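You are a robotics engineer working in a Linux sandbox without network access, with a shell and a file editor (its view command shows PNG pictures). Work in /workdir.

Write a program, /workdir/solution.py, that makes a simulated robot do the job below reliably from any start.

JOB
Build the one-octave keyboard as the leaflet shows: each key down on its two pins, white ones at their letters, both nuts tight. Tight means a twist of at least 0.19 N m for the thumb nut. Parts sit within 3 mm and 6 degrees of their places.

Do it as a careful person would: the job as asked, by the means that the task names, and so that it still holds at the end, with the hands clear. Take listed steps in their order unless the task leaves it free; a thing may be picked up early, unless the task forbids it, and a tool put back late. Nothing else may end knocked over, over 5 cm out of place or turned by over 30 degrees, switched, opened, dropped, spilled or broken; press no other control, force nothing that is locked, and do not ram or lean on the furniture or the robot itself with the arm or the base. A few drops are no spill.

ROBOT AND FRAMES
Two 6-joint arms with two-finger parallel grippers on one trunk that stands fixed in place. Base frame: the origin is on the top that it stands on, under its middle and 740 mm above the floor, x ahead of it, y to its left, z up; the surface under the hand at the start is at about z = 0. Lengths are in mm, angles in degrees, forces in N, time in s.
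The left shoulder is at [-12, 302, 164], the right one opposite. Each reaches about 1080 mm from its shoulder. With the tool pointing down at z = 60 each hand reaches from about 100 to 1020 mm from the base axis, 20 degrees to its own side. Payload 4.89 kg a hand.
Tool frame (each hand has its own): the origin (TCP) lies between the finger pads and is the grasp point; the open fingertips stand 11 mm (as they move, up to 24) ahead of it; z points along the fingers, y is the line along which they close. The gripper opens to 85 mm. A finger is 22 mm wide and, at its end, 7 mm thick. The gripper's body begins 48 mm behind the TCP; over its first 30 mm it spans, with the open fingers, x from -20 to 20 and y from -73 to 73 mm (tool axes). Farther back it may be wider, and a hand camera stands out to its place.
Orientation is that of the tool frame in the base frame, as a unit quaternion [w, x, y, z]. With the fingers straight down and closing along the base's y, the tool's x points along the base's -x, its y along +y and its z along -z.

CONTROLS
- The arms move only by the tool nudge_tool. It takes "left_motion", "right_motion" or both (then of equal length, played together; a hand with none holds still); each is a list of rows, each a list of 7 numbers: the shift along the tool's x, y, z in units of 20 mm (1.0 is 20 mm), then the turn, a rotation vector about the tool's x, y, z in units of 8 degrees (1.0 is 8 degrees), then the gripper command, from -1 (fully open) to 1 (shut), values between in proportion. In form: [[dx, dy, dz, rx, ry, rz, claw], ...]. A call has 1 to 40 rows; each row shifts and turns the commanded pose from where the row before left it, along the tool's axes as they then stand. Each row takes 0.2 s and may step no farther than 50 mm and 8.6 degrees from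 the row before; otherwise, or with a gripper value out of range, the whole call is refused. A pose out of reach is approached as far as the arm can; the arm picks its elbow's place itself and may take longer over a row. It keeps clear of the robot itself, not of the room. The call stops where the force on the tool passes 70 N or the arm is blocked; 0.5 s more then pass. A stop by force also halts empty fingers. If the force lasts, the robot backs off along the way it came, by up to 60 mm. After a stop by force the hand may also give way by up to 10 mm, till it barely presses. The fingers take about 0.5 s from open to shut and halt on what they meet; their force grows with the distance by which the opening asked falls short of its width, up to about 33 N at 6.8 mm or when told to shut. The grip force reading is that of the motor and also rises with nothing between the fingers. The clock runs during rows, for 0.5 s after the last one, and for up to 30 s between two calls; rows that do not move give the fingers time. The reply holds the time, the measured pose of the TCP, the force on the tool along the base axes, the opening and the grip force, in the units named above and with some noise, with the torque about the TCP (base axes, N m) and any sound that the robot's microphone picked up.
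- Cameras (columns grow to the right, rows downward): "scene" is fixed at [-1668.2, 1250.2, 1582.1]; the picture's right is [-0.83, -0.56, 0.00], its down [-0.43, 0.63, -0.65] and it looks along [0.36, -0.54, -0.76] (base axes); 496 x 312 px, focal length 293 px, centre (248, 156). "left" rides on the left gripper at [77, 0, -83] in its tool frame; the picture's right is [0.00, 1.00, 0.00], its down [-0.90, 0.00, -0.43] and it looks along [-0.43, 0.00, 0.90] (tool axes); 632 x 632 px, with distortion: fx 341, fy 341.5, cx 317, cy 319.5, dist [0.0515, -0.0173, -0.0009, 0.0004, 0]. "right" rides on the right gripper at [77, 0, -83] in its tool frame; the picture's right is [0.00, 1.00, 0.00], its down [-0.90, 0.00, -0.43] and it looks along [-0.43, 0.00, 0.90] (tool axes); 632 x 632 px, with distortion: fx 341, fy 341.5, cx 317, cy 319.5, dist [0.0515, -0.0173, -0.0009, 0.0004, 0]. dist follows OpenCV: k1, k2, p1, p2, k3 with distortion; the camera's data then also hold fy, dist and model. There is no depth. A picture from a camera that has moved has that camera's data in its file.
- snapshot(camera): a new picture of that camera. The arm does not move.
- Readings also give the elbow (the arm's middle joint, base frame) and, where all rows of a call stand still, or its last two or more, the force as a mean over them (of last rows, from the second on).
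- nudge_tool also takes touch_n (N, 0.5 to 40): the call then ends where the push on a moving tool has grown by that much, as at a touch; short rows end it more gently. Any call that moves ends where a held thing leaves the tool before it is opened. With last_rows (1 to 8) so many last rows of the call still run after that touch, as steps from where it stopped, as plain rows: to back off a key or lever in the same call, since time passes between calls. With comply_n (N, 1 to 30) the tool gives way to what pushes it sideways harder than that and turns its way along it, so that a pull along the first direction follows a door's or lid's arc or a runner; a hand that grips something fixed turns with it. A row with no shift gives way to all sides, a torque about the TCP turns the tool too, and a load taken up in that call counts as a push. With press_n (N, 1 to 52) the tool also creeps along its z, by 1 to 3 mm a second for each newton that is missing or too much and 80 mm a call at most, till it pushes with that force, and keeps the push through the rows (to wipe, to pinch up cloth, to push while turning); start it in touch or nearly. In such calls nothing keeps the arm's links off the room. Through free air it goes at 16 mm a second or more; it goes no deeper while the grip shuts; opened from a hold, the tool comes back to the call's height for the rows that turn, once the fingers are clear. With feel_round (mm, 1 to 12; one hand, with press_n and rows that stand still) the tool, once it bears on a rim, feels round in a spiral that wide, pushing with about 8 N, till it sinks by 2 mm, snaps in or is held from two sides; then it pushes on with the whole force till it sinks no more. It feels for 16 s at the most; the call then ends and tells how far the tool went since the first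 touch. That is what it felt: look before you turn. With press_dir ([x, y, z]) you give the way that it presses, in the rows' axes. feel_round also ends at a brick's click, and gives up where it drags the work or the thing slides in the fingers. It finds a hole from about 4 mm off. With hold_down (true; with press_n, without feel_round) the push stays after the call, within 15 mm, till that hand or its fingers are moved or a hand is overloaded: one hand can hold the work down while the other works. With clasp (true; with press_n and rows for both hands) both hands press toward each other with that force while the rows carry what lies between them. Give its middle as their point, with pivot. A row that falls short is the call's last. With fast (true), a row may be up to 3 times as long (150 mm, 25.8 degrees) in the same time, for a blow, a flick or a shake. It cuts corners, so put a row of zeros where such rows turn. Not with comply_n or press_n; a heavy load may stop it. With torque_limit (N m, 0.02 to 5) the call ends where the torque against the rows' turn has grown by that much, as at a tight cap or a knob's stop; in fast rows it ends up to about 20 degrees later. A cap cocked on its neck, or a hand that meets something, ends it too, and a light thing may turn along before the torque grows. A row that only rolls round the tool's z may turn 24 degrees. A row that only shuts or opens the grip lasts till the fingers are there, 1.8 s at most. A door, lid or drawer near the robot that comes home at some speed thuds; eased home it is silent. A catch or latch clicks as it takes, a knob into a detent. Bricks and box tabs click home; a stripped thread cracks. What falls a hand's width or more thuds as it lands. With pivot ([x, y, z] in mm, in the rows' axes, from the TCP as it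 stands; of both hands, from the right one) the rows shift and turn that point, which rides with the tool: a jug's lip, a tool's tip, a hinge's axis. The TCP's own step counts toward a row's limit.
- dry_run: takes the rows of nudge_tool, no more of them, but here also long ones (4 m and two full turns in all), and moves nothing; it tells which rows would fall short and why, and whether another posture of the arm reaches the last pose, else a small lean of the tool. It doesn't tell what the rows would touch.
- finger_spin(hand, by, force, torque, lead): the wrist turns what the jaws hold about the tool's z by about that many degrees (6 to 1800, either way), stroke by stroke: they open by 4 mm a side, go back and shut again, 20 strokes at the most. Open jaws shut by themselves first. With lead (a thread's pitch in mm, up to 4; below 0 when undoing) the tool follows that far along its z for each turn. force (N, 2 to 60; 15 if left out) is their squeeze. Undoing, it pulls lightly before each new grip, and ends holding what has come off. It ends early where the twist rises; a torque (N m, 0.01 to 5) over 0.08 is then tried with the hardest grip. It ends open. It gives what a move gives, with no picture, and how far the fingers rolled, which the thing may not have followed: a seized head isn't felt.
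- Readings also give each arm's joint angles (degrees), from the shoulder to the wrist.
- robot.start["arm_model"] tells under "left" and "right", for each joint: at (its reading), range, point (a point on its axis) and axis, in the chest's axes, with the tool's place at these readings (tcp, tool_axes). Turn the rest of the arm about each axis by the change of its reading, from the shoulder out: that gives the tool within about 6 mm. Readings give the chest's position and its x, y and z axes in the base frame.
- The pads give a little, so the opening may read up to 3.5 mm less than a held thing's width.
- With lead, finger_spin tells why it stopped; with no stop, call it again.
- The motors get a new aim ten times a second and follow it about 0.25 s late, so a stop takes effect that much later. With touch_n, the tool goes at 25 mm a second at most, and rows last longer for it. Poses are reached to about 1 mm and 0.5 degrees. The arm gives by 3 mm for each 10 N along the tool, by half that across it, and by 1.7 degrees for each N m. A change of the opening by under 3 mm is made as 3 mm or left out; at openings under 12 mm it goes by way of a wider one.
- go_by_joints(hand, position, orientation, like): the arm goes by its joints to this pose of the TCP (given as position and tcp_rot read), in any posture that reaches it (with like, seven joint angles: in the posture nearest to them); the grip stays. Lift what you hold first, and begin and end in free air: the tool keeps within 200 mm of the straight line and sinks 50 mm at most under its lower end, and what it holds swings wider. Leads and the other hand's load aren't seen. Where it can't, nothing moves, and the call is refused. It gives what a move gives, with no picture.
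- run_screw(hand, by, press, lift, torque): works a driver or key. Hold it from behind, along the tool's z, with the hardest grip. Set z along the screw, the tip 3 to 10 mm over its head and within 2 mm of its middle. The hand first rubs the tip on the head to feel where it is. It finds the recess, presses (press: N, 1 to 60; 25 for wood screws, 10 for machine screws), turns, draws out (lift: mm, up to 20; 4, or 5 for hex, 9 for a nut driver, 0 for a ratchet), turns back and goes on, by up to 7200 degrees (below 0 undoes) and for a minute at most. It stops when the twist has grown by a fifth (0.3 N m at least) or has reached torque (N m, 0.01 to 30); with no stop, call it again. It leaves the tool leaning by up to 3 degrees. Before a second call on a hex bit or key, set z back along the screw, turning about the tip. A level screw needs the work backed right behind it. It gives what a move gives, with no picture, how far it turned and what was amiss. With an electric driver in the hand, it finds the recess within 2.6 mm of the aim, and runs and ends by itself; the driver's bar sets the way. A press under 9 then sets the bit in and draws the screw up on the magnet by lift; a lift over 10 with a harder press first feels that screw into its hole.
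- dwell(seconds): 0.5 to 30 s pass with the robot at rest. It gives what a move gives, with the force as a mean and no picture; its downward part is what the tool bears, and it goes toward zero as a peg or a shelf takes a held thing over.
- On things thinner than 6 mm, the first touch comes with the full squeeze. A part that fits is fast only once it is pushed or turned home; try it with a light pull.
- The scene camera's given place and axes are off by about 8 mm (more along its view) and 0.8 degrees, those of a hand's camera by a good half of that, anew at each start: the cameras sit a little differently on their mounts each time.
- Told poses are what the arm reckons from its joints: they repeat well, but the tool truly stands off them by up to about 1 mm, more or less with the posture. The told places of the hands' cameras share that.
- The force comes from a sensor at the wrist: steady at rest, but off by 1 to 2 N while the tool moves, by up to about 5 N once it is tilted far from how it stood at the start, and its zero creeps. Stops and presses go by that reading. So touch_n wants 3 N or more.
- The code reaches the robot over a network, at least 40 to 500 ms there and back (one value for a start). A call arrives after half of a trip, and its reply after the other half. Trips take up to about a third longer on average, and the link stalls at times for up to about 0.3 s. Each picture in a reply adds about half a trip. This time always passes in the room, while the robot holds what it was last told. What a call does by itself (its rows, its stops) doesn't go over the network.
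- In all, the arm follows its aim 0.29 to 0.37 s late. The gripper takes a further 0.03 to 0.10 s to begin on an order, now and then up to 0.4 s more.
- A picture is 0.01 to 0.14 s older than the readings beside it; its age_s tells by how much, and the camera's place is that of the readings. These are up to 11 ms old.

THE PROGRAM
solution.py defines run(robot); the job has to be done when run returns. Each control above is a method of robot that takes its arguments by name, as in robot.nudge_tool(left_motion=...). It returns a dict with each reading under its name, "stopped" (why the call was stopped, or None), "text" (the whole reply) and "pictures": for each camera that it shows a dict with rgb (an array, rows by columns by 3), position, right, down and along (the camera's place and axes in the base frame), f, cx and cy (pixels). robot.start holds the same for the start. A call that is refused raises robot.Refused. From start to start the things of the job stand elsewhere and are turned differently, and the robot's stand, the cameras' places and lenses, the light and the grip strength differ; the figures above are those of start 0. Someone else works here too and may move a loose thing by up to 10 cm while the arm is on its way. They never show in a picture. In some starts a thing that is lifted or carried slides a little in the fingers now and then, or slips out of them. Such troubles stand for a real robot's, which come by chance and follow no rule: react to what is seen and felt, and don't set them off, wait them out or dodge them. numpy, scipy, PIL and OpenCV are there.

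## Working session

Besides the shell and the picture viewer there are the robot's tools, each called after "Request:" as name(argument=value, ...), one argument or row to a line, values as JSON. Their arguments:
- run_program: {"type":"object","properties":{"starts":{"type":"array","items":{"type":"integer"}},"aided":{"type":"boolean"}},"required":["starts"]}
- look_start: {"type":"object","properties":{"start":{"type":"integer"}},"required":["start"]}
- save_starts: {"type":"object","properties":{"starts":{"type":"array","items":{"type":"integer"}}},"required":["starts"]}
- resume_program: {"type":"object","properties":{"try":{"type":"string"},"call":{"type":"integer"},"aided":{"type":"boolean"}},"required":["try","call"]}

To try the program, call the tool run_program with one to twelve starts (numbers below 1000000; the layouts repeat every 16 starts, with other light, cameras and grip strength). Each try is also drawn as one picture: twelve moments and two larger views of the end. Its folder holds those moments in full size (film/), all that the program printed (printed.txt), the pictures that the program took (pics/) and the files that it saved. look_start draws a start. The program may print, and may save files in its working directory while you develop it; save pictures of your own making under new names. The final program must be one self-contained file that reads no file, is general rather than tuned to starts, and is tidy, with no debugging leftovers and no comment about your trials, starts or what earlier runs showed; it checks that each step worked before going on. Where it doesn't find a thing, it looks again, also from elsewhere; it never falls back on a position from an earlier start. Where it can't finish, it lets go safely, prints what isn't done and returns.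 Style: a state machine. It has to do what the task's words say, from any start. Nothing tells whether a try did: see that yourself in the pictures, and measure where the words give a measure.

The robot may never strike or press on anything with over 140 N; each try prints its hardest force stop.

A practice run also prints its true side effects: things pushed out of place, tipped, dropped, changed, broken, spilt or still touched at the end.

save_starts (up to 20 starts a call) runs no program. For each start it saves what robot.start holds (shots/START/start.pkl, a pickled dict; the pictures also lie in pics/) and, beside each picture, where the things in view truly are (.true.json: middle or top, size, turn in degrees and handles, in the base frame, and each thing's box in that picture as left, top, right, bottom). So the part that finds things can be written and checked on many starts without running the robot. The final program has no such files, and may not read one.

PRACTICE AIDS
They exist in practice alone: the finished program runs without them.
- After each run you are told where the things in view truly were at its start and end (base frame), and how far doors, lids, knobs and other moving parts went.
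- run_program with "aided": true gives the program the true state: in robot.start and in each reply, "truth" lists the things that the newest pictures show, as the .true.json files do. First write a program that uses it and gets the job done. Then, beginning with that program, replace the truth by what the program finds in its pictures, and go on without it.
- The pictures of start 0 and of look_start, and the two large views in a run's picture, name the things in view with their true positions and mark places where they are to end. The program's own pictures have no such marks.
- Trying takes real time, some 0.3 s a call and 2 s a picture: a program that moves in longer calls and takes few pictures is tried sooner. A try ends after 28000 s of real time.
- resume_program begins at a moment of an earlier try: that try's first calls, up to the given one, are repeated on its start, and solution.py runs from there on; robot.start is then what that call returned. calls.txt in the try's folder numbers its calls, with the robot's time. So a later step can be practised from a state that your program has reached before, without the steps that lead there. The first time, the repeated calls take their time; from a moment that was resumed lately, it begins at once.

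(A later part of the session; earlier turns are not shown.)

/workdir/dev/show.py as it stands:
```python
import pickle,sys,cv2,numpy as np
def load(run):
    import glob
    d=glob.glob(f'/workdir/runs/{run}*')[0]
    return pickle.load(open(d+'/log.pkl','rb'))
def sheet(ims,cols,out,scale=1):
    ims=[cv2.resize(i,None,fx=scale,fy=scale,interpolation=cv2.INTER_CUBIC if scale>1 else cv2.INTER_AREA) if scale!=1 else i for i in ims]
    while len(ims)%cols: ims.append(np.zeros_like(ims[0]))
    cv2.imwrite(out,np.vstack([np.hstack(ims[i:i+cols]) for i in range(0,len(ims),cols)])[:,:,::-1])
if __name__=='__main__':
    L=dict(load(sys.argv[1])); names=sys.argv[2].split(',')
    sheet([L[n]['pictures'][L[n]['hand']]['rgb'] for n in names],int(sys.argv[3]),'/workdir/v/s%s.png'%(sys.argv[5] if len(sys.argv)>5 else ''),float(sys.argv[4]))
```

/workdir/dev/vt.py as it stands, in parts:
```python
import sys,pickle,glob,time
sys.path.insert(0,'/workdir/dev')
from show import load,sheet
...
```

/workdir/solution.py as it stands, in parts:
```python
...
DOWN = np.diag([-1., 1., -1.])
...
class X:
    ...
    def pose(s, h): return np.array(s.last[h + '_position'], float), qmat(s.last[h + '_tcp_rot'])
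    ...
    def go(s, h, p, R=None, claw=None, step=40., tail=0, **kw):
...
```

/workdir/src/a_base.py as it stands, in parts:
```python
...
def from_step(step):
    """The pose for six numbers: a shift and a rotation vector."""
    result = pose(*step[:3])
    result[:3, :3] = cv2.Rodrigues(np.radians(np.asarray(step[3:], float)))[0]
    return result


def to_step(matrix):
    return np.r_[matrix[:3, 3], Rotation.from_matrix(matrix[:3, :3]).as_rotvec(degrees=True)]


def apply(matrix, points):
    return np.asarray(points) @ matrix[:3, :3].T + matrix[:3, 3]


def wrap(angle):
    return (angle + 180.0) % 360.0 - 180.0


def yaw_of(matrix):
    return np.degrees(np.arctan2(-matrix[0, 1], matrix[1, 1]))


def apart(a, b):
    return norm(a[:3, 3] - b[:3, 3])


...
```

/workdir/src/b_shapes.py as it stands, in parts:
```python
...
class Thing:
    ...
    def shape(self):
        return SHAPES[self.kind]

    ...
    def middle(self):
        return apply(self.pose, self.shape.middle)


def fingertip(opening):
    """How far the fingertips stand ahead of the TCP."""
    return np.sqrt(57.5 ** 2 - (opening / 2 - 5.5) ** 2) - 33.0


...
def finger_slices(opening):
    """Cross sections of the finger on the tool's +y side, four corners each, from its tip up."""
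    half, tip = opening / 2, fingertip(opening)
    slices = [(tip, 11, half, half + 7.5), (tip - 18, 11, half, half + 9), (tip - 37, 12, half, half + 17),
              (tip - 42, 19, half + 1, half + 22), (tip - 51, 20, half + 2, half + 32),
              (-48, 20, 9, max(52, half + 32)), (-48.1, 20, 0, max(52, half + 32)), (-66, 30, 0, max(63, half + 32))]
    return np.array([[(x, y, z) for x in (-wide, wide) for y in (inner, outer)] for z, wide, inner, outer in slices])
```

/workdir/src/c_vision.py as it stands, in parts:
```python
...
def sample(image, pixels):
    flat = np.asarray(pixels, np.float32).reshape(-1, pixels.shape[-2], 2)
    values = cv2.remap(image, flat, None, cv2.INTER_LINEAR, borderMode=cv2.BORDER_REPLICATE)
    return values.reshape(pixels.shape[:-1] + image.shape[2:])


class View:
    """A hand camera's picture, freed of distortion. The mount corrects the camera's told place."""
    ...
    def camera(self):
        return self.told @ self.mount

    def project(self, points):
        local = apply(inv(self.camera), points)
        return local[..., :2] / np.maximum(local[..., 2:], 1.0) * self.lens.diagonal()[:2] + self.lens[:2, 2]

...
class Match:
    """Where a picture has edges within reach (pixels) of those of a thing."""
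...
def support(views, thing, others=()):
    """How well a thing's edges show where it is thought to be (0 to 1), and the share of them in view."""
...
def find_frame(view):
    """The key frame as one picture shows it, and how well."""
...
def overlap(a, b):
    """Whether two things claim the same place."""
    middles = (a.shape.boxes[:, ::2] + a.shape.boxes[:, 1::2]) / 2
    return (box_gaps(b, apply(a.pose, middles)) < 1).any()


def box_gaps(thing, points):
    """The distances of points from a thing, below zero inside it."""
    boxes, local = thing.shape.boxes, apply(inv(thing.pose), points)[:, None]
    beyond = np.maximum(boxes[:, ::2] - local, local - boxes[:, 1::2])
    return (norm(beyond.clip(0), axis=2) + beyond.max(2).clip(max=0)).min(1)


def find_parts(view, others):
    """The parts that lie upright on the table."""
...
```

```bash
cd /workdir/src
cat > d_arm.py <<'E'

# ---------------------------------------------------------------- arms

CARRY_Z = 94.0       # hands and loads travel with their lowest point this high, over the studs and nuts
LOOK_OPENING = 30.0
HAND_BODY = np.array([(x, y, z) for x, wide, z in ((100, 30, -62), (100, 30, -115), (-68, 30, -62), (-68, 30, -115),
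                                                   (0, 63, -110)) for y in (-wide, wide)])


class Trouble(Exception):
    """A step did not work as meant."""


@lru_cache(maxsize=None)
def hand_points(opening):
    slices = finger_slices(opening)
    finger = np.vstack([a + (b - a) * t for a, b in zip(slices, slices[1:]) for t in (0, 0.33, 0.67)] + [slices[-1]])
    finger = np.vstack([finger, finger[finger[:, 0] > 0] * (0, 1, 1)])
    return np.vstack([finger, finger * (1, -1, 1), HAND_BODY])


def raised(place, by):
    return pose(z=by) @ place


class Arm:
    def __init__(self, rig, name):
        self.rig, self.name = rig, name
        self.side = 1 if name == "left" else -1
        self.base = np.add(rig.readings["arm_model"][name]["point"][0], rig.readings["chest position"])
        self.mount = np.eye(4)
        self.opening = min(self.width, 85.0)
        self.load = None     # the held thing, with its pose in the tool frame

    @property
    def tool(self):
        w, x, y, z = self.rig.readings[self.name + "_tcp_rot"]
        result = pose(*self.rig.readings[self.name + "_position"])
        result[:3, :3] = Rotation.from_quat([x, y, z, w]).as_matrix()
        return result

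    @property
    def width(self):
        return self.rig.readings[self.name + "_gripper_width"]

    def posture(self, tool):
        """The links as balls (x, y, z, radius) and the wrist's turn for a tool pose; None if out of reach."""
        wrist = apply(tool, (0, 0, -242))
        out = (wrist - self.base)[:2]
        if norm(out) < 160:
            return None
        heading = np.arctan2(out[1], out[0]) + self.side * np.arcsin(134 / norm(out))
        radial, up = np.array([np.cos(heading), np.sin(heading), 0]), np.array([0, 0, 1.0])
        inward = self.side * np.array([radial[1], -radial[0], 0])
        ahead = self.side * np.cross(inward, tool[:3, 2])
        ahead /= norm(ahead)
        forearm_end = wrist - 100 * ahead - 127 * inward
        reach = np.array([radial, up]) @ (forearm_end - self.base)
        span = norm(reach)
        if not 150 < span < 800:
            return None
        rise = np.arctan2(reach[1], reach[0]) + np.arccos((425 ** 2 + span ** 2 - 392 ** 2) / (2 * 425 * span))
        elbow = self.base + 425 * (np.cos(rise) * radial + np.sin(rise) * up)
        shoulder = self.base + 138 * inward
        links = [(self.base - 130 * up, self.base, 75, 3), (self.base, shoulder, 62, 3),
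                 (shoulder, elbow + 138 * inward, 58, 7), (elbow + 7 * inward, elbow, 88, 1),
                 (elbow, forearm_end, 50, 6), (forearm_end, forearm_end, 69, 1), (forearm_end, wrist, 45, 3),
                 (wrist, apply(tool, (0, 0, -110)), 50, 3)]
        balls = np.array([(*(a + (b - a) * i / max(count - 1, 1)), radius) for a, b, radius, count in links
                          for i in range(count)])
        roll = np.degrees(np.arctan2(np.cross(ahead, tool[:3, 0]) @ tool[:3, 2], -ahead @ tool[:3, 0]))
        return balls, np.degrees(heading), roll

    def points(self, tool, load=None):
        """Points on the hand and its load."""
        local = hand_points(round(load.shape.width if load else self.opening))
        return apply(tool, np.vstack([local, apply(load.pose, load.shape.hull)]) if load else local)

    def lifted(self, tool, load=None):
        """This pose, raised as far as needed for travel."""
        return raised(tool, max(0.0, CARRY_Z - self.points(tool, load)[:, 2].min()))

    def rows(self, path, step):
        """Rows of nudge_tool through the poses of a path; None in it stands for a short halt."""
        claw = float(np.clip(1 - self.opening / 42.5, -1, 1))
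        rows, here = [], self.tool
        for goal in path:
            if goal is None:
                rows += [[0.0] * 6 + [claw]] * 2
                continue
            start, whole = here, to_step(inv(here) @ goal)
            count = int(max(norm(whole[:3]) / step, norm(whole[3:]) / 8.4)) + 1
            for i in range(1, count + 1):
                there = start @ from_step(whole * i / count)
                rows.append([*map(float, to_step(inv(here) @ there) / (20, 20, 20, 8, 8, 8)), claw])
                here = there
        return rows

    def move(self, *path, step=48.0, **options):
        """Follows a path. Returns False if a touch that was asked for ended it."""
        rows = self.rows(path, step)
        for first in range(0, len(rows), 40):
            stopped = self.rig.call("nudge_tool", **{self.name + "_motion": rows[first:first + 40]}, **options)["stopped"]
            if stopped:
                log("stopped:", stopped)
                if "touch_n" in options:
                    return False
                raise Trouble(f"the {self.name} arm was stopped: {stopped}")
        miss = to_step(inv(self.tool) @ [goal for goal in path if goal is not None][-1])
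        if norm(miss[:3]) > 6 or norm(miss[3:]) > 3:
            raise Trouble(f"the {self.name} arm fell short")
        return True

    def settle(self, goal):
        """Comes to a pose as closely as the joints allow."""
        for _ in range(4):
            self.move(goal)
            miss = to_step(inv(self.tool) @ goal)
            log("  miss", miss)
            if norm(miss[:2]) < 0.35 and norm(miss[3:]) < 0.2:
                return

    def set_opening(self, opening):
        self.opening = opening
        claw = float(np.clip(1 - opening / 42.5, -1, 1))
        self.rig.call("nudge_tool", **{self.name + "_motion": [[0.0] * 6 + [claw]]})

    def can_follow(self, path):
        rows = self.rows(path, 48.0)
        reply = self.rig.robot.dry_run(**{self.name + "_motion": rows[:40]})
        log("dry", len(rows), {k: v for k, v in reply.items()})
        return True

    def look(self):
        picture = self.rig.robot.snapshot(camera=self.name)["pictures"][self.name]
        return View(picture, self.tool, self.width, self.mount)


class Rig:
    """The robot with its newest readings, and what keeps its arms clear of the room."""

    MAST = np.array([(-60, 0, z, 65) for z in range(0, 800, 80)] + [(0, 0, 20, 55)], float)

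    def __init__(self, robot):
        self.robot, self.readings = robot, robot.start
        self.arms = [Arm(self, "right"), Arm(self, "left")]
        # How far the table is known to reach to each side; a wall may stand just beyond.
        self.edge = {arm.side: abs(arm.base[1]) + 160 for arm in self.arms}

    def call(self, control, **arguments):
        self.readings = getattr(self.robot, control)(**arguments)
        return self.readings

    def other(self, arm):
        return self.arms[arm is self.arms[0]]

    @staticmethod
    def parking(arm):
        return pose(arm.base[0] + 355, arm.base[1] + 18 * arm.side, 500) @ DOWN

    def gaps(self, arm, tool, load=None, idle=None):
        """Two clearances of a tool pose: from walls and the arm's limits, and from the robot and the leaflet."""
        posture = arm.posture(tool)
        if posture is None:
            return -100.0, -100.0
        balls, _, roll = posture
        points = arm.points(tool, load)
        body = np.vstack([balls[6:], np.c_[points, np.zeros(len(points))]])
        walls = min((edge + 16 - side * body[:, 1] - body[:, 3]).min() for side, edge in self.edge.items())
        other = self.other(arm)
        near = np.vstack([self.MAST, balls[:10], other.posture(self.parking(other) if idle is None else idle)[0]])
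        robot = (norm(points[:, None] - near[:, :3], axis=2) - near[:, 3]).min()
        leaflet = np.maximum(0.79 * (500 + 0.78 * points[:, 2] - points[:, 0]), points[:, 2] - 270).min()
        return min(walls, 3 * (174 - abs(roll)), leaflet + 50), min(robot, leaflet)

    def strain(self, arm, tool, load=None, idle=None):
        """Zero for a pose that is well clear, over 1000 for one that must not be taken."""
        hard, soft = self.gaps(arm, tool, load, idle)
        return 1000 * max(0, 6 - hard) + max(0, 25 - hard) + 0.05 * max(0, 20 - soft) ** 2

    def route(self, arm, start, goal, load=None, idle=None):
        """The easiest way between two poses at travel height, and its strain."""
        postures = [arm.posture(end) for end in (start, goal)]
        if None in postures:
            return [goal], np.inf
        yaw = yaw_of(start)
        turn = sum(postures[1][1:]) - sum(postures[0][1:])
        turn += wrap(yaw_of(goal) - yaw - turn)
        lean, last_lean = (pose(yaw=-yaw_of(end)) @ pose(*-end[:3, 3]) @ end for end in (start, goal))
        tilt = to_step(inv(lean) @ last_lean)

        def through(*corners):
            path, strain = [], 0.0
            for a, b in zip(corners, corners[1:]):
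                count = int(max(norm(b[:3] - a[:3]) / 45, abs(b[3] - a[3]) * (abs(turn) + norm(tilt)) / 8)) + 1
                for x, y, z, share in np.linspace(a, b, count + 1)[1:]:
                    path.append(pose(x, y, z, yaw + share * turn) @ lean @ from_step(share * tilt))
                    strain += self.strain(arm, path[-1], load, idle) + 1
                    if strain > best[1]:
                        return best
                path.append(None)
            return path[:-1], strain

        first, last = np.r_[start[:3, 3], 0], np.r_[goal[:3, 3], 1]
        best = None, np.inf
        best = through(first, last)
        if best[1] > len(best[0]) + 10:
            for x, y, (a, b) in itertools.product((340, 410, 270, 480), np.linspace(first[1], last[1], 3),
                                                  ((0, 1), (0, 0), (1, 1), (0.5, 0.5))):
                via = x, y, (first[2] + last[2]) / 2
                best = through(first, np.r_[via, a], *[np.r_[via, b]] * (a != b), last)
        return best

    def way(self, arm, goal, idle=None):
        """The path of an arm to a pose: up to travel height, across, and down."""
        start, over = (arm.lifted(end, arm.load) for end in (arm.tool, goal))
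        path, strain = self.route(arm, start, over, arm.load, idle)
        if strain > 1000 + 3 * self.strain(arm, start, arm.load, idle):
            raise Trouble(f"the {arm.name} arm has no free way")
        return [start, None] * (apart(start, arm.tool) > 3) + path + [None, goal] * (apart(over, goal) > 0.1)

    def park(self, arm):
        spot = self.parking(arm)
        if apart(arm.tool, spot) > 10:
            here = arm.lifted(arm.tool, arm.load)
            high = raised(here, max(0.0, 330 - here[2, 3])) if here[0, 3] > 480 else here
            if apart(high, arm.tool) > 3:
                arm.move(high)
            arm.move(*self.way(arm, spot, self.other(arm).tool))

    def travel(self, arm, goal):
        self.park(self.other(arm))
        arm.move(*self.way(arm, goal))
E
cat > e_job.py <<'E'

# ---------------------------------------------------------------- the job

IN_HAND = (6, 0.7, 1.5, 0.5, 1.5, 0.7)
SEATED = (1.5, 1.5, 8, 1, 4, 1)


class Seat:
    """A place on the frame and the kind of part that goes there. Its guides' tips are at height entry."""

    def __init__(self, name, kind, place, entry):
        self.name, self.kind, self.pose, self.entry = name, kind, place, entry
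        self.filled = self.done = False
        self.tries = 0


def leaflet_order():
    return ([Seat("the felt rail", "felt rail", pose(PEG_X, 0, BOARD_Z, 90), PEG_Z)]
            + [Seat(f"the key {note} sharp", "sharp", pose(0, y, KEY_Z), PIN_Z) for note, y in zip("CDFGA", SHARP_Y)]
            + [Seat(f"the key {note}", note, pose(0, TAIL_Y[note], KEY_Z), PIN_Z) for note in NOTES]
            + [Seat("the stop rail", "stop rail", pose(STUD_X, 0, POST_Z, 90), STUD_Z)]
            + [Seat(f"the {name} nut", "nut", pose(STUD_X, side * STUD_Y, RAIL_Z), STUD_Z)
               for name, side in (("left", 1), ("right", -1))])


def grips(kind):
    """Ways to hold a part, as tool poses in its frame, each with a cost."""
    if kind == "nut":
        tips, spots, turns = 3.5, {0: 0}, {turn: 0 for turn in range(-150, 181, 30)}
    elif kind.endswith("rail"):
        tips, spots, turns = 3.5, {0: 0, 35: 15, -35: 15, 70: 40, -70: 40}, {0: 0, 180: 0}
    else:
        tips, spots, turns = 5.0 if kind == "sharp" else 9.0, {22: 0, 40: 5, 64: 10, 78: 16, 95: 30}, {0: 0, 180: 30}
    reach = fingertip(SHAPES[kind].width)
    for (x, x_cost), (turn, turn_cost), tilt in itertools.product(spots.items(), turns.items(), (0, 12, -12, 24, -24)):
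        corner = 11 * abs(np.sin(np.radians(tilt))) * (tips < 6)
        yield x_cost + turn_cost + 3 * abs(tilt), pose(x, 0, tips + corner, turn, tilt) @ pose(z=reach) @ DOWN


def pick_opening(kind):
    return round(SHAPES[kind].width + (13 if kind == "nut" else 9))


def finger_gap(tool, opening, things):
    points = apply(tool, hand_points(opening))
    return min([box_gaps(thing, points).min() for thing in things if norm(thing.middle - tool[:3, 3]) < 330] + [50])


class Job:
    def __init__(self, robot):
        self.rig = Rig(robot)
        self.frame = None
        self.loose = []
        self.seats = leaflet_order()
        self.seat = self.arm = self.part = self.grip = self.goal = None

    # -- what is known of the room

    def built(self):
        return [self.frame] + [Thing(seat.kind, self.frame.pose @ seat.pose) for seat in self.seats if seat.filled]

    def look_down_at(self, x, y, z, arms=None):
        """A picture from as near to this place as a hand can come with ease."""
        options = [(self.rig.strain(arm, tool) + 0.5 * np.hypot(dx, dy) + 0.05 * norm(tool[:3, 3] - arm.base), i, tool)
                   for i, arm in enumerate(self.rig.arms) if arms is None or arm in arms
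                   for dx, dy in itertools.product(range(-100, 101, 50), range(-200, 201, 50))
                   for tool in [pose(x + dx, y + dy, z) @ DOWN]]
        _, i, tool = min(options, key=lambda option: option[0])
        arm = self.rig.arms[i]
        arm.opening = LOOK_OPENING
        self.rig.travel(arm, tool)
        return arm.look()

    def note_table(self, view):
        """Moves the table's known edges out to where the picture still shows its wood."""
        x, y = view.camera[:2, 3]
        ys = np.arange(y - 500, y + 500, 2.0)
        points = np.array([[(x + dx, y, 0) for dx in range(-60, 161, 10)] for y in ys])
        seen = sample(view.free, view.project(points)) > 0.99
        warmth = sample(view.log, view.project(points)) @ (1, 0, -1)
        wood = (seen & (warmth > 0.55 * np.median(warmth[seen]))).sum(1) > np.maximum(0.6 * seen.sum(1), 5)
        for side in self.rig.edge:
            self.rig.edge[side] = max(self.rig.edge[side], (side * ys[wood]).max(initial=0))
        log("edges", self.rig.edge)

    def note_parts(self, view):
        """Brings the list of loose parts up to date with a picture."""
        built = self.built()
        seen = find_parts(view, built)
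        for old in self.loose:
            same = [new for new in seen if overlap(new, old) or overlap(old, new)]
            quality, share = support([view], old, built)
            if not same and (share < 0.6 or quality > 0.45):
                seen.append(old)
            elif same and same[0].kind == "key" and apart(same[0].pose, old.pose) < 15 and old.kind in (*NOTES, "sharp"):
                same[0].kind = old.kind
        self.loose = seen

    def scan(self, x, y, z=320):
        view = self.look_down_at(x, y, z)
        self.note_table(view)
        self.note_parts(view)
        log("scan", x, y, [(p.kind, *p.middle[:2].round().tolist()) for p in self.loose])

    def calibrate(self, arm):
        """Finds the true mount of an arm's camera from four views of the frame."""
        centre = apply(self.frame.pose, (-15, 0, 0))
        out = centre[:2] - arm.base[:2]
        x, y = arm.base[:2] + out * min(1.0, 800 / norm(out))
        views = []
        for dx, dy, z, yaw in ((-20, 0, 160, 0), (-10, -20, 160, 70), (75, 0, 120, 0), (-10, 20, 160, -70)):
            tools = [pose(x + dx, y + dy, z, yaw * share) @ DOWN for share in (1, 0.7, 0.4)]
            arm.opening = 60
            self.rig.travel(arm, min(tools, key=lambda tool: self.rig.strain(arm, tool)))
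            views.append(arm.look())
        frame = Thing("frame", self.frame.pose)
        quality, _ = fit(views, frame, reaches=(22, 15, 10, 6, 4, 2.5, 2), calibrate=True)
        log("calibrated", arm.name, quality, to_step(arm.mount), frame.pose[:3, 3], yaw_of(frame.pose))
        if quality < 0.75:
            arm.mount[:] = np.eye(4)
            raise Trouble("the frame is not where it was seen")
        self.frame = frame

    # -- planning

    def seat_poses(self, seat, part, grip):
        """The poses in which a part held like this may go onto its seat."""
        place = self.frame.pose @ seat.pose
        if part.kind == "nut":
            return [place @ pose(yaw=-yaw_of(grip) + turn) for turn in (0, 60, -60)]
        return [place, place @ pose(yaw=180)] if part.kind.endswith("rail") else [place]

    def let_go_pose(self, kind, place, grip):
        """Where a part is when it is let go. A white key leans nose down, with the fingers over its neighbours."""
        if kind not in NOTES:
            return place
        place = place @ pose(pitch=-2.5)
        lowest = apply(place @ grip, hand_points(12))[:, 2].min()
        return raised(place, max(0.0, KEY_Z + 17.5 - lowest))

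    def plans(self, seat):
        """Ways to fill a seat, the best first: cost, arm, part, grip and the part's goal."""
        options = []
        for part in (part for part in self.loose if part.kind == seat.kind):
            others = [thing for thing in self.built() + self.loose if thing is not part]
            opening = pick_opening(part.kind)
            for cost, grip in grips(part.kind):
                tool = part.pose @ grip
                gap = finger_gap(tool, opening, others)
                if gap < 0.5:
                    continue
                for arm in self.rig.arms:
                    picking = cost + 8 * max(0, 5 - gap) + self.rig.strain(arm, tool) + 0.1 * norm(part.middle - arm.base)
                    for place in self.seat_poses(seat, part, grip) if picking < 1000 else ():
                        end = self.let_go_pose(part.kind, place, grip) @ grip
                        total = (picking + self.rig.strain(arm, end) + 0.1 * norm(end[:3, 3] - arm.base)
                                 + 0.05 * abs(wrap(yaw_of(end) - yaw_of(tool))) + 0.05 * abs(yaw_of(end)))
                        if total < 1000 and finger_gap(end, opening, [self.frame]) > 2:
                            options.append((total, arm, part, grip, place))
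        return sorted(options, key=lambda option: option[0])

    # -- states; each returns the next one

    def survey(self):
        right, left = self.rig.arms
        best = 0.0
        for x, y in ((330, -280), (330, -100), (330, -460), (330, 100), (230, -200), (450, -200)):
            frame, quality = find_frame(self.look_down_at(x, y, 320, None if y > 0 else [right]))
            log("frame", quality, frame and frame.pose[:3, 3])
            if quality > best:
                self.frame, best = frame, quality
            if best > 0.75:
                break
        if best < 0.55:
            raise Trouble("the frame was not found")
        self.calibrate(right)
        y = self.frame.pose[1, 3]
        for dy in (-180, -360):
            self.scan(310, y + dy)
        self.calibrate(left)
        for x, y in ((310, y + 200), (310, y + 380)):
            self.scan(x, y)
        return self.choose

    def choose(self):
        self.seat = next((seat for seat in self.seats if not seat.done), None)
        if self.seat is None:
            return self.finish
        log("=====", self.seat.name, self.rig.readings["time"])
        self.seat.tries += 1
        if self.seat.tries > 3:
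            return None
        if self.seat.filled:
            return self.tighten
        return self.plan if any(part.kind == self.seat.kind for part in self.loose) else self.search

    def search(self):
        y = self.frame.pose[1, 3]
        unknown = [apply(part.pose, (-70, 0, 0))[:2] for part in self.loose if part.kind == "key"]
        spots = [(x, y + dy) for x in (330, 200) for dy in (0, -200, 200, -400, 400)]
        near = [(200, -150), (200, 100)]
        for x, y in near + spots if self.seat.kind not in (*NOTES, "sharp") else unknown + spots:
            self.scan(x, y)
            if any(part.kind == self.seat.kind for part in self.loose):
                return self.plan
        raise Trouble("it was not found")

    def plan(self):
        for cost, arm, part, grip, place in self.plans(self.seat)[:12]:
            log("plan", round(cost), arm.name, part.middle, to_step(grip @ DOWN))
            self.rig.park(self.rig.other(arm))
            arm.opening = pick_opening(part.kind)
            if arm.can_follow(self.rig.way(arm, part.pose @ grip)):
                self.arm, self.part, self.grip = arm, part, grip
                self.goal = inv(self.frame.pose) @ place
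                return self.pick
        raise Trouble("no hand can take it")

    def pick(self):
        arm, part, grip = self.arm, self.part, self.grip
        tool = part.pose @ grip
        self.rig.travel(arm, raised(tool, 40 - arm.points(tool)[:, 2].min()))
        view = arm.look()
        before = part.pose
        quality, share = fit([view], part, self.built(), reaches=(14, 8, 4, 2.5))
        log("pre-grasp", quality, share, to_step(inv(before) @ part.pose))
        if quality < 0.6:
            self.loose.remove(part)
            raise Trouble("it is not where it was seen")
        tool = part.pose @ grip
        if not arm.move(raised(tool, 22), tool, step=6, touch_n=6):
            raise Trouble("the fingers met something")
        log("  miss", to_step(inv(arm.tool) @ tool))
        arm.set_opening(0)
        self.loose.remove(part)
        log("width", arm.width)
        if not -4 < arm.width - part.shape.width < 2:
            raise Trouble("the fingers did not close on it")
        arm.load = Thing(part.kind, inv(grip))
        arm.move(arm.lifted(arm.tool, arm.load))
        return self.place

    def place(self):
        arm, seat = self.arm, self.seat
        end = self.let_go_pose(seat.kind, self.frame.pose @ self.goal, self.grip)
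        self.rig.travel(arm, arm.lifted(end @ self.grip, arm.load))
        view = arm.look()
        held = Thing(seat.kind, view.tool @ arm.load.pose)
        quality, share = fit([view], held, freedom=IN_HAND, reaches=(16, 8, 4, 2.5))
        log("in hand", quality, share, to_step(self.grip @ inv(view.tool) @ held.pose), arm.width)
        arm.load.pose = inv(view.tool) @ held.pose
        grip = inv(arm.load.pose)
        before = self.frame.pose
        quality, share = fit([view], self.frame, [held, *self.built()[1:], *self.loose], (1, 1, 0.01, 0.01, 0.01, 0.3), (5, 3, 2))
        log("frame", quality, share, to_step(inv(before) @ self.frame.pose))
        end = self.let_go_pose(seat.kind, self.frame.pose @ self.goal, grip)
        arm.settle(raised(end, seat.entry + 4 - end[2, 3]) @ grip)
        arm.move(raised(end, -0.5 * (seat.kind not in NOTES) - 3 * (seat.kind == "nut")) @ grip, step=3, touch_n=8)
        log("down", to_step(inv(end) @ arm.tool @ arm.load.pose), self.rig.readings[arm.name + "_force"], self.rig.readings[arm.name + "_ft_torque"])
        if (arm.tool @ arm.load.pose)[2, 3] > end[2, 3] + 3 and seat.kind != "nut":
            raise SystemExit
        seat.filled = True
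        if seat.kind == "nut":
            return self.tighten
        arm.set_opening(pick_opening(seat.kind))
        arm.load = None
        return self.check

    def check(self):
        arm, seat = self.arm, self.seat
        arm.move(arm.lifted(raised(arm.tool, 90)))
        view = arm.look()
        part = Thing(seat.kind, self.frame.pose @ seat.pose)
        others = [thing for thing in self.built() if apart(thing.pose, part.pose) > 1e-6]
        quality, share = fit([view], part, others, SEATED, (6, 4, 2.5))
        log("check", quality, share, to_step(inv(self.frame.pose @ seat.pose) @ part.pose))
        seat.done = True
        return self.choose

    def tighten(self):
        arm, seat = self.arm, self.seat
        arm.load = None
        for _ in range(4):
            reply = self.rig.call("finger_spin", hand=arm.name, by=1800, force=15, torque=0.3, lead=1.0)
            log(reply["text"][:900])
            if reply["stopped"]:
                break
        arm.opening = arm.width
        arm.move(arm.lifted(raised(arm.tool, 40)))
        seat.done = True
        return self.choose

    def finish(self):
        for arm in self.rig.arms:
            self.rig.park(arm)

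    def run(self):
        state = self.survey
        while state:
            try:
                state = state()
            except Trouble as trouble:
                log("TROUBLE", trouble)
                if self.seat is None or self.arm and self.arm.load:
                    break
                state = self.choose
        for seat in self.seats:
            if not seat.done:
                print("Not done:", seat.name)


def run(robot):
    Job(robot).run()
E
cat > ../dev/hook.py <<'E'


# ---- development hook
import pickle as _pickle, time as _time
np.set_printoptions(suppress=True, linewidth=200, precision=2)
_calls = []
_out = open("log.txt", "w")


def log(*a):
    print(len(_calls), *[round(float(x), 2) if isinstance(x, (float, np.floating)) else x for x in a], file=_out, flush=True)


class _Spy:
    def __init__(self, robot):
        self._r = robot; self.start = robot.start; self.Refused = robot.Refused

    def __getattr__(self, name):
        def call(**kw):
            r = getattr(self._r, name)(**kw)
            _calls.append((name, kw, {k: ({c: {a: b for a, b in p.items() if a != "rgb"} for c, p in v.items()} if k == "pictures" else v) for k, v in r.items()}))
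            return r
        return call


_run = run


def run(robot):
    t = _time.process_time()
    try:
        _run(_Spy(robot))
    except BaseException:
        import traceback; log(traceback.format_exc()); print("CRASH", traceback.format_exc()[-300:])
    finally:
        log("cpu", _time.process_time() - t)
        _pickle.dump(({k: v for k, v in robot.start.items() if k != "pictures"}, _calls), open("calls.pkl", "wb"))
E
cat > ../dev/build.sh <<'E'
cd /workdir; cat src/[a-e]_*.py dev/hook.py $1 > solution.py; python3 -m pyflakes solution.py 2>/dev/null | head
E
sh ../dev/build.sh; cd ../dev; cat > t4.py <<'E'
import sys,pickle,glob,time
exec(''.join(open(f).read() for f in sorted(glob.glob('/workdir/src/[a-e]_*.py'))))
np.set_printoptions(suppress=True,linewidth=200,precision=1)
log=print
class R: pass
for s in (0,1,6,14):
    R.start=pickle.load(open(f'/workdir/shots/{s}/start.pkl','rb')); rig=Rig(R)
    for a in rig.arms:
        b,h,r=a.posture(a.tool); print(a.name,b[13],R.start[a.name+'_elbow'],round(h,1),round(r,1),R.start[a.name+'_joint angles'],rig.gaps(a,a.tool),rig.gaps(a,rig.parking(a)))
    a=rig.arms[0]; print(a.posture(pose(400,-300,100,40)@DOWN)[1:])
    t=time.time(); print(rig.route(a,a.tool,pose(330,-280,320)@DOWN)[1],time.time()-t)
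E
python3 t4.py
```

```text
right [-102.1 -362.   552.6   88. ] [-101.9, -362.0, 552.8] -17.4 17.4 [-17.5, -23.9, 0.0, 111.8, 87.9, 90.0, -17.5] (np.float64(47.88647432059713), np.float64(230.17454246372472)) (np.float64(16.28524595599316), np.float64(289.81864418098286))
left [206.2 322.3 551.   88. ] [206.1, 321.7, 551.0] -31.4 31.4 [31.4, 24.4, 0.0, 62.7, 87.2, 90.0, 31.4] (np.float64(185.5458211146472), np.float64(139.98010000000005)) (np.float64(16.285245955993048), np.float64(289.81864418098286))
(np.float64(-2.3431233214351215), np.float64(42.34312332143512))
3.0 0.005806446075439453
right [ 108.  -168.7  503.2   88. ] [108.0, -168.9, 503.1] -99.3 99.3 [-99.3, -37.0, 0.0, 117.7, 80.7, 90.0, -99.3] (np.float64(-148.10000000000002), np.float64(172.19176561755134)) (np.float64(16.285245955993105), np.float64(289.88839187373395))
left [ 95.  381.  585.6  88. ] [95.1, 381.0, 586.1] -40.4 40.4 [40.4, 7.0, 0.0, 83.9, 90.9, 90.0, 40.4] (np.float64(127.02557318172018), np.float64(247.3070088918057)) (np.float64(16.285245955993105), np.float64(289.88839187373395))
(np.float64(-2.3773246677354387), np.float64(42.377324667735444))
228852.80000000008 0.21238255500793457
right [-109.4 -349.2  547.4   88. ] [-108.9, -350.0, 548.0] -20.5 20.5 [-20.4, -25.5, 0.0, 107.6, 82.0, 90.0, -20.4] (np.float64(41.954308061354425), np.float64(234.35743101129333)) (np.float64(16.285245955993048), np.float64(289.81864418098286))
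left [154.7 373.6 575.8  88. ] [154.9, 373.3, 575.8] -22.4 22.4 [22.4, 14.3, 0.0, 85.0, 99.3, 90.0, 22.4] (np.float64(134.6071258094638), np.float64(106.50464000000002)) (np.float64(16.28524595599316), np.float64(289.81864418098286))
(np.float64(-2.4115324929722273), np.float64(42.41153249297223))
4.0 0.0037810802459716797
right [ -58.5 -396.1  571.8   88. ] [-59.0, -396.1, 570.9] -8.1 8.0 [-8.2, -16.5, 0.0, 109.2, 92.7, 90.0, -8.1] (np.float64(75.54186771682737), np.float64(218.53306748729247)) (np.float64(16.285245955993105), np.float64(289.74894343463257))
left [220.5 362.2 553.5  88. ] [220.1, 362.0, 553.0] -17.4 17.4 [17.4, 23.6, 0.0, 70.5, 94.1, 90.0, 17.4] (np.float64(89.67926857147737), np.float64(39.67926857147737)) (np.float64(16.285245955993105), np.float64(289.74894343463257))
(np.float64(-2.3588143550377665), np.float64(42.358814355037765))
3.0 0.0030176639556884766
```

```bash
cd /workdir/src; python3 - <<'E'
s=open('d_arm.py').read()
s=s.replace("""        self.edge = {arm.side: abs(arm.base[1]) + 160 for arm in self.arms}
""","""        self.edge = {arm.side: max(abs(arm.base[1]) + 160, *(arm.side * balls[:, 1] + balls[:, 3] + 10))
                     for arm in self.arms for balls in [arm.posture(arm.tool)[0][6:]]}
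""").replace("arm.base[1] + 18 * arm.side","arm.base[1] + 6 * arm.side")
open('d_arm.py','w').write(s)
E
sh ../dev/build.sh
```

```text
(no output)
```

Request:
run_program(
  starts=[3],
)

```text
start 3: the program ran to its end; ended at 0 s after 0 calls; force stops 0; side effects: none; picture: runs/010_start3/film.png
truly, at the start (base frame, mm): key frame middle [350.0, -190.0, 39.0], turned -88.0 degrees; note c key middle [330.0, -399.0, 9.0], turned -91.0 degrees; sharp key middle [304.0, -20.0, 15.0], turned -83.0 degrees; note d key middle [300.0, -595.0, 9.0], turned -90.0 degrees; sharp key middle [360.0, 27.0, 15.0], turned -87.0 degrees; note e key middle [322.0, -485.0, 9.0], turned -88.0 degrees; note f key middle [313.0, -344.0, 9.0], turned -90.0 degrees; sharp key middle [348.0, 57.0, 15.0], turned -90.0 degrees; note g key middle [345.0, -671.0, 9.0], turned -80.0 degrees; sharp key middle [366.0, 101.0, 15.0], turned -91.0 degrees; note a key middle [321.0, -438.0, 9.0], turned -90.0 degrees; sharp key middle [350.0, 137.0, 15.0], turned -89.0 degrees; note b key middle [267.0, -542.0, 9.0], turned -89.0 degrees; felt rail middle [251.0, 190.0, 7.0], turned -177.0 degrees; stop rail middle [398.0, 266.0, 7.0], turned -177.0 degrees; keyboard leaflet middle [622.0, -197.0, 133.0], turned -89.0 degrees
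truly, at the end (base frame, mm): key frame middle [350.0, -190.0, 39.0], turned -88.0 degrees; note c key middle [330.0, -399.0, 9.0], turned -91.0 degrees; sharp key middle [304.0, -20.0, 15.0], turned -83.0 degrees; note d key middle [300.0, -595.0, 9.0], turned -90.0 degrees; sharp key middle [360.0, 27.0, 15.0], turned -87.0 degrees; note e key middle [322.0, -485.0, 9.0], turned -88.0 degrees; note f key middle [313.0, -344.0, 9.0], turned -90.0 degrees; sharp key middle [348.0, 57.0, 15.0], turned -90.0 degrees; note g key middle [345.0, -671.0, 9.0], turned -80.0 degrees; sharp key middle [366.0, 101.0, 15.0], turned -91.0 degrees; note a key middle [321.0, -438.0, 9.0], turned -90.0 degrees; sharp key middle [350.0, 137.0, 15.0], turned -89.0 degrees; note b key middle [267.0, -542.0, 9.0], turned -89.0 degrees; felt rail middle [251.0, 190.0, 7.0], turned -177.0 degrees; stop rail middle [398.0, 266.0, 7.0], turned -177.0 degrees; keyboard leaflet middle [622.0, -197.0, 133.0], turned -89.0 degrees
CRASH ^^^^^^^^^^^^^^^^^^^^^^^^^^^^^^^
  File "solution.py", line 685, in way
    return [start, None] * (apart(start, arm.tool) > 3) + path + [None, goal] * (apart(over, goal) > 0.1)
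           ~~~~~~~~~~~~~~^~~~~~~~~~~~~~~~~~~~~~~~~~~~~~
TypeError: can't multiply sequence by non-int of type 'numpy.bool'
```

```bash
cd /workdir/src; python3 - <<'E'
s=open('d_arm.py').read()
s=s.replace("""        return [start, None] * (apart(start, arm.tool) > 3) + path + [None, goal] * (apart(over, goal) > 0.1)
""","""        up = [start, None] if apart(start, arm.tool) > 3 else []
        return up + path + ([None, goal] if apart(over, goal) > 0.1 else [])
""").replace("*[np.r_[via, b]] * (a != b), last)","*([np.r_[via, b]] if a != b else []), last)")
open('d_arm.py','w').write(s)
E
sh ../dev/build.sh
```

```text
(no output)
```

Request:
run_program(
  starts=[3],
)

```text
start 3: the program ran to its end; ended at 125 s after 74 calls; force stops 0; side effects: pk fs is still touched; picture: runs/011_start3/film.png
truly, at the start (base frame, mm): key frame middle [350.0, -190.0, 39.0], turned -88.0 degrees; note c key middle [330.0, -399.0, 9.0], turned -91.0 degrees; sharp key middle [304.0, -20.0, 15.0], turned -83.0 degrees; note d key middle [300.0, -595.0, 9.0], turned -90.0 degrees; sharp key middle [360.0, 27.0, 15.0], turned -87.0 degrees; note e key middle [322.0, -485.0, 9.0], turned -88.0 degrees; note f key middle [313.0, -344.0, 9.0], turned -90.0 degrees; sharp key middle [348.0, 57.0, 15.0], turned -90.0 degrees; note g key middle [345.0, -671.0, 9.0], turned -80.0 degrees; sharp key middle [366.0, 101.0, 15.0], turned -91.0 degrees; note a key middle [321.0, -438.0, 9.0], turned -90.0 degrees; sharp key middle [350.0, 137.0, 15.0], turned -89.0 degrees; note b key middle [267.0, -542.0, 9.0], turned -89.0 degrees; felt rail middle [251.0, 190.0, 7.0], turned -177.0 degrees; stop rail middle [398.0, 266.0, 7.0], turned -177.0 degrees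; keyboard leaflet middle [622.0, -197.0, 133.0], turned -89.0 degrees
truly, at the end (base frame, mm): key frame middle [350.0, -190.0, 39.0], turned -88.0 degrees; note c key middle [330.0, -399.0, 9.0], turned -91.0 degrees; sharp key middle [384.0, -128.0, 45.0], turned -88.0 degrees; note d key middle [300.0, -595.0, 9.0], turned -90.0 degrees; sharp key middle [360.0, 27.0, 15.0], turned -87.0 degrees; note e key middle [322.0, -485.0, 9.0], turned -88.0 degrees; note f key middle [313.0, -344.0, 9.0], turned -90.0 degrees; sharp key middle [387.0, -156.0, 58.0], turned -88.0 degrees; note g key middle [345.0, -671.0, 9.0], turned -80.0 degrees; sharp key middle [366.0, 101.0, 15.0], turned -91.0 degrees; note a key middle [321.0, -438.0, 9.0], turned -90.0 degrees; sharp key middle [350.0, 137.0, 15.0], turned -89.0 degrees; note b key middle [267.0, -542.0, 9.0], turned -89.0 degrees; felt rail middle [469.0, -187.0, 23.0], turned -88.0 degrees; stop rail middle [398.0, 266.0, 7.0], turned -177.0 degrees; keyboard leaflet middle [622.0, -197.0, 133.0], turned -89.0 degrees
CRASH 
  File "solution.py", line 1044, in run
    _run(_Spy(robot))
    ~~~~^^^^^^^^^^^^^
  File "solution.py", line 1012, in run
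    Job(robot).run()
    ~~~~~~~~~~~~~~^^
  File "solution.py", line 1000, in run
    state = state()
  File "solution.py", line 960, in place
    raise SystemExit
SystemExit
```

```bash
cd /workdir; cut -c1-600 runs/011*/log.txt | head -150
```

```text
3 frame 0.88 [ 365.73 -192.69    0.  ]
11 calibrated right 0.92 [ 1.41  2.39 -4.36 -0.18  0.16 -0.3 ] [ 366.79 -189.52   -0.  ] 1.6
13 edges {-1: np.float64(731.4800002199999), 1: np.float64(580.0)}
13 scan 310 -369.52 [('C', 332.0, -399.0), ('E', 324.0, -485.0), ('F', 315.0, -344.0), ('B', 268.0, -541.0), ('D', 302.0, -595.0), ('A', 323.0, -439.0), ('key', 372.0, -664.0)]
15 edges {-1: np.float64(767.7805220626224), 1: np.float64(580.0)}
15 scan 310 -549.52 [('D', 302.0, -596.0), ('B', 268.0, -542.0), ('C', 331.0, -400.0), ('A', 322.0, -439.0), ('F', 314.0, -345.0), ('E', 323.0, -486.0), ('G', 346.0, -671.0)]
24 calibrated left 0.97 [ 2.44  3.27 -9.63 -0.18 -0.24 -0.13] [ 365.32 -188.91    0.  ] 1.56
26 edges {-1: np.float64(767.7805220626224), 1: np.float64(580.0)}
26 scan 310 10.48 [('felt rail', 252.0, 190.0), ('stop rail', 399.0, 266.0), ('nut', 145.0, 84.0), ('sharp', 351.0, 138.0), ('sharp', 367.0, 102.0), ('sharp', 361.0, 27.0), ('sharp', 349.0, 57.0), ('key', 305.0, -20.0), ('F', 313.0, -342.0), ('D', 302.0, -596.0), ('B', 268.0, -542.0), ('C', 331.0, -400.0), ('A', 322.0, -439.0), ('E', 323.0, -486.0), ('G', 346.0, -671.0)]
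28 edges {-1: np.float64(767.7805220626224), 1: np.float64(580.0)}
28 scan 310 190.48 [('sharp', 348.0, 57.0), ('sharp', 304.0, -19.0), ('felt rail', 251.0, 191.0), ('nut', 145.0, 85.0), ('sharp', 360.0, 28.0), ('stop rail', 399.0, 266.0), ('sharp', 350.0, 138.0), ('sharp', 367.0, 102.0), ('F', 313.0, -342.0), ('D', 302.0, -596.0), ('B', 268.0, -542.0), ('C', 331.0, -400.0), ('A', 322.0, -439.0), ('E', 323.0, -486.0), ('G', 346.0, -671.0)]
28 ===== the felt rail 49.5
28 plan 117 left [251.22 190.87   7.  ] [  0.     0.    27.89   0.    -0.   180.  ]
29 dry 30 {'stopped': None, 'text': 'every row is in reach', 'every row is in reach': '', 'pictures': {}}
31 pre-grasp 1.0 0.96 [-1.23 -0.29 -0.   -0.   -0.   -0.  ]
32   miss [-0.01  0.19  0.31 -0.23 -0.12  0.33]
33 width 18.0
36 in hand 0.85 0.52 [ 0.58 -0.71 -2.96  0.08  0.6  -0.09] 18.0
36 frame 0.73 0.29 [-0.49 -0.36  0.    0.   -0.    0.02]
37   miss [-1.   -0.15  0.35  0.18  0.2   0.11]
38   miss [ 0.41 -0.4   0.06  0.18  0.2   0.11]
39   miss [ 0.51 -0.4  -0.13  0.02 -0.29 -0.05]
40   miss [-0.42  0.77 -0.35  0.02 -0.29 -0.05]
41 down [-0.6  -0.01 -0.34 -0.02  0.2   0.11] [0.0, 0.4, 0.3] [-0.02, -0.01, 0.0]
44 check 0.96 0.93 [-0.66  0.04 -0.5  -0.01 -0.15 -0.23]
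44 ===== the key C sharp 79.7
44 plan 95 right [304.21 -19.28  14.5 ] [22.   0.  29.5  0.  -0.   0. ]
46 dry 17 {'stopped': None, 'text': 'every row is in reach', 'every row is in reach': '', 'pictures': {}}
48 pre-grasp 0.91 1.0 [ 1.16 -0.8  -0.    0.    0.    0.2 ]
49   miss [ 0.14  0.16  0.4  -0.11 -0.12 -0.35]
50 width 11.6
53 in hand 0.79 0.47 [ 1.32  0.21 -1.94 -0.03 -1.92 -0.1 ] 11.6
53 frame 0.98 0.34 [ 1.87 -0.   -0.    0.    0.    0.03]
54   miss [-0.51 -0.25  0.25  0.   -0.14  0.  ]
55   miss [ 0.7  -0.71  0.39  0.   -0.14  0.  ]
56   miss [-0.52  0.75 -0.55 -0.01  0.43  0.  ]
57   miss [-0.2  -0.64  0.26  0.   -0.14  0.  ]
58 down [ 0.68 -0.19  0.96 -0.01 -0.55  0.  ] [-1.3, -0.1, 2.6] [-0.07, -0.37, -0.03]
61 check 0.82 0.9 [-0.36 -0.28 -0.42  0.02 -0.07  0.06]
61 ===== the key D sharp 107.5
61 plan 101 right [348.17  57.36  14.5 ] [22.   0.  29.5  0.  -0.   0. ]
62 dry 9 {'stopped': None, 'text': 'every row is in reach', 'every row is in reach': '', 'pictures': {}}
64 pre-grasp 0.84 1.0 [ 1.54 -0.16  0.    0.   -0.    0.  ]
65   miss [-0.12  0.2   0.4   0.34  0.34  0.17]
66 width 11.6
69 in hand 0.71 0.51 [-3.03  0.46 -0.57 -0.06  0.12 -0.13] 11.6
69 frame 0.93 0.37 [ 0.29 -0.12  0.   -0.   -0.    0.  ]
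70   miss [-0.44 -0.2   0.88  0.28 -0.23  0.09]
71   miss [-0.12 -0.59  0.08 -0.3  -0.01  0.09]
72   miss [ 0.15  0.12 -0.32  0.28 -0.23 -0.03]
73   miss [-0.04 -0.09 -0.02 -0.19  0.23 -0.14]
74 stopped: stopped in row 5 (right hand): the force on the tool changed by as much as was asked; the commanded pose now lies on the row's line, as far along as the tool got
74 down [-1.42  0.24 21.98 -0.18 -0.23 -0.03] [-3.5, 0.8, -2.3] [-0.04, -0.03, -0.01]
74 Traceback (most recent call last):
  File "solution.py", line 1044, in run
    _run(_Spy(robot))
    ~~~~^^^^^^^^^^^^^
  File "solution.py", line 1012, in run
    Job(robot).run()
    ~~~~~~~~~~~~~~^^
  File "solution.py", line 1000, in run
    state = state()
  File "solution.py", line 960, in place
    raise SystemExit
SystemExit

74 cpu 19.0
```

```bash
cd /workdir/dev; ls ../runs/011*/pics | grep png | tr '\n' ' '; head -12 ../runs/011*/calls.txt; cat > rt.py <<'E'
import sys,pickle,glob,time,re,os
sys.path.insert(0,'/workdir/dev')
from show import sheet
exec(''.join(open(f).read() for f in sorted(glob.glob('/workdir/src/[a-e]_*.py'))))
np.set_printoptions(suppress=True,linewidth=200,precision=2)
log=lambda *a:None
def tool(rep,h):
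    T=pose(*rep[h+'_position']); q=rep[h+'_tcp_rot']; T[:3,:3]=Rotation.from_quat([*q[1:],q[0]]).as_matrix(); return T
class Run:
    def __init__(s,name):
        s.d=sorted(glob.glob(f'/workdir/runs/{name}*'))[0]; s.start,s.calls=pickle.load(open(s.d+'/calls.pkl','rb')); s.mount={'left':np.eye(4),'right':np.eye(4)}; s.frame={}
        s.log=open(s.d+'/log.txt').read()
        for h,m,f,y in re.findall(r'calibrated (\w+) \S+ \[(.*?)\] \[(.*?)\] (\S+)',s.log): s.mount[h]=from_step(np.array(m.split(),float)); s.frame[h]=pose(*map(float,f.split()),float(y))
        s.pics=sorted(f for f in glob.glob(s.d+'/pics/*.png') if not os.path.basename(f).startswith('000'))
        s.snaps=[i+1 for i,c in enumerate(s.calls) if c[0]=='snapshot']
    def readings(s,n):
        return next((c[2] for c in s.calls[:n][::-1] if 'time' in c[2] and 'left_position' in c[2]),s.start)
    def view(s,n):
        c=s.calls[n-1]; h=c[1]['camera']; p=dict(c[2]['pictures'][h]); p['rgb']=cv2.imread(s.pics[s.snaps.index(n)])[:,:,::-1]; r=s.readings(n)
        return View(p,tool(r,h),r[h+'_gripper_width'],s.mount[h])
def draw(v,things,sc=1.,others=(),mask=True):
    im=v.rgb.astype(np.uint8).copy()
    if mask: im[v.free<.5]=im[v.free<.5]*.8+(0,0,40)
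    im=cv2.resize(im,None,fx=sc,fy=sc,interpolation=cv2.INTER_CUBIC)
    for t in things:
        m=Match(v,t,[o for o in others if o is not t],2.5)
        if len(m.points):
            for u,ok in zip((v.project(apply(t.pose,m.points))+.5)*sc-.5,m.found&(abs(m.offset)<1.3)): cv2.circle(im,tuple(int(x*16) for x in u),16,(0,255,255) if ok else (255,0,255),-1,cv2.LINE_AA,4)
    return im
if __name__=='__main__':
    r=Run(sys.argv[1]); ns=[int(a) for a in sys.argv[2].split(',')]
    sheet([draw(r.view(n),[],mask=False) for n in ns],min(3,len(ns)),'/workdir/v/s1.png',float(sys.argv[3]) if len(sys.argv)>3 else 1)
E
cat > t5.py <<'E'
from rt import *
r=Run('011'); ims=[]
for n,k,g in ((36,'felt rail',pose(0,0,3.5,0)@pose(z=fingertip(18))@DOWN),(53,'sharp',pose(22,0,29.5)@DOWN),(69,'sharp',pose(22,0,29.5)@DOWN)):
    v=r.view(n); t=Thing(k,v.tool@inv(g)); ims.append(draw(v,[t])); print(fit([v],t,freedom=IN_HAND,reaches=(16,8,4,2.5)),to_step(g@inv(v.tool)@t.pose)); ims.append(draw(v,[t]))
sheet(ims[::2]+ims[1::2],3,'../v/s1.png')
E
python3 t5.py
```

```text
000_left.png 000_right.png 000_scene.png 004_right.png 006_right.png 009_right.png 011_right.png 014_right.png 016_right.png 019_right.png 023_left.png 025_left.png 028_left.png 030_left.png 033_left.png 035_left.png 040_left.png 046_left.png 055_left.png 060_right.png 066_right.png 076_right.png 080_right.png 086_right.png 1 3.2 s nudge_tool
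2 6.0 s nudge_tool
3 6.2 s snapshot
4 10.1 s nudge_tool
5 10.3 s snapshot
6 13.1 s nudge_tool
7 13.3 s snapshot
8 16.0 s nudge_tool
9 16.2 s snapshot
10 19.0 s nudge_tool
11 19.2 s snapshot
12 22.5 s nudge_tool
(np.float64(0.8797619047619047), np.float64(0.5185185185185185)) [-0.57  0.7  -2.93 -0.08 -0.61 -0.09]
(np.float64(0.788961038961039), np.float64(0.46808510638297873)) [ 1.32  0.21 -1.95 -0.03 -1.92 -0.1 ]
(np.float64(0.7142857142857143), np.float64(0.5106382978723404)) [-3.03  0.46 -0.57 -0.06  0.12 -0.12]
```

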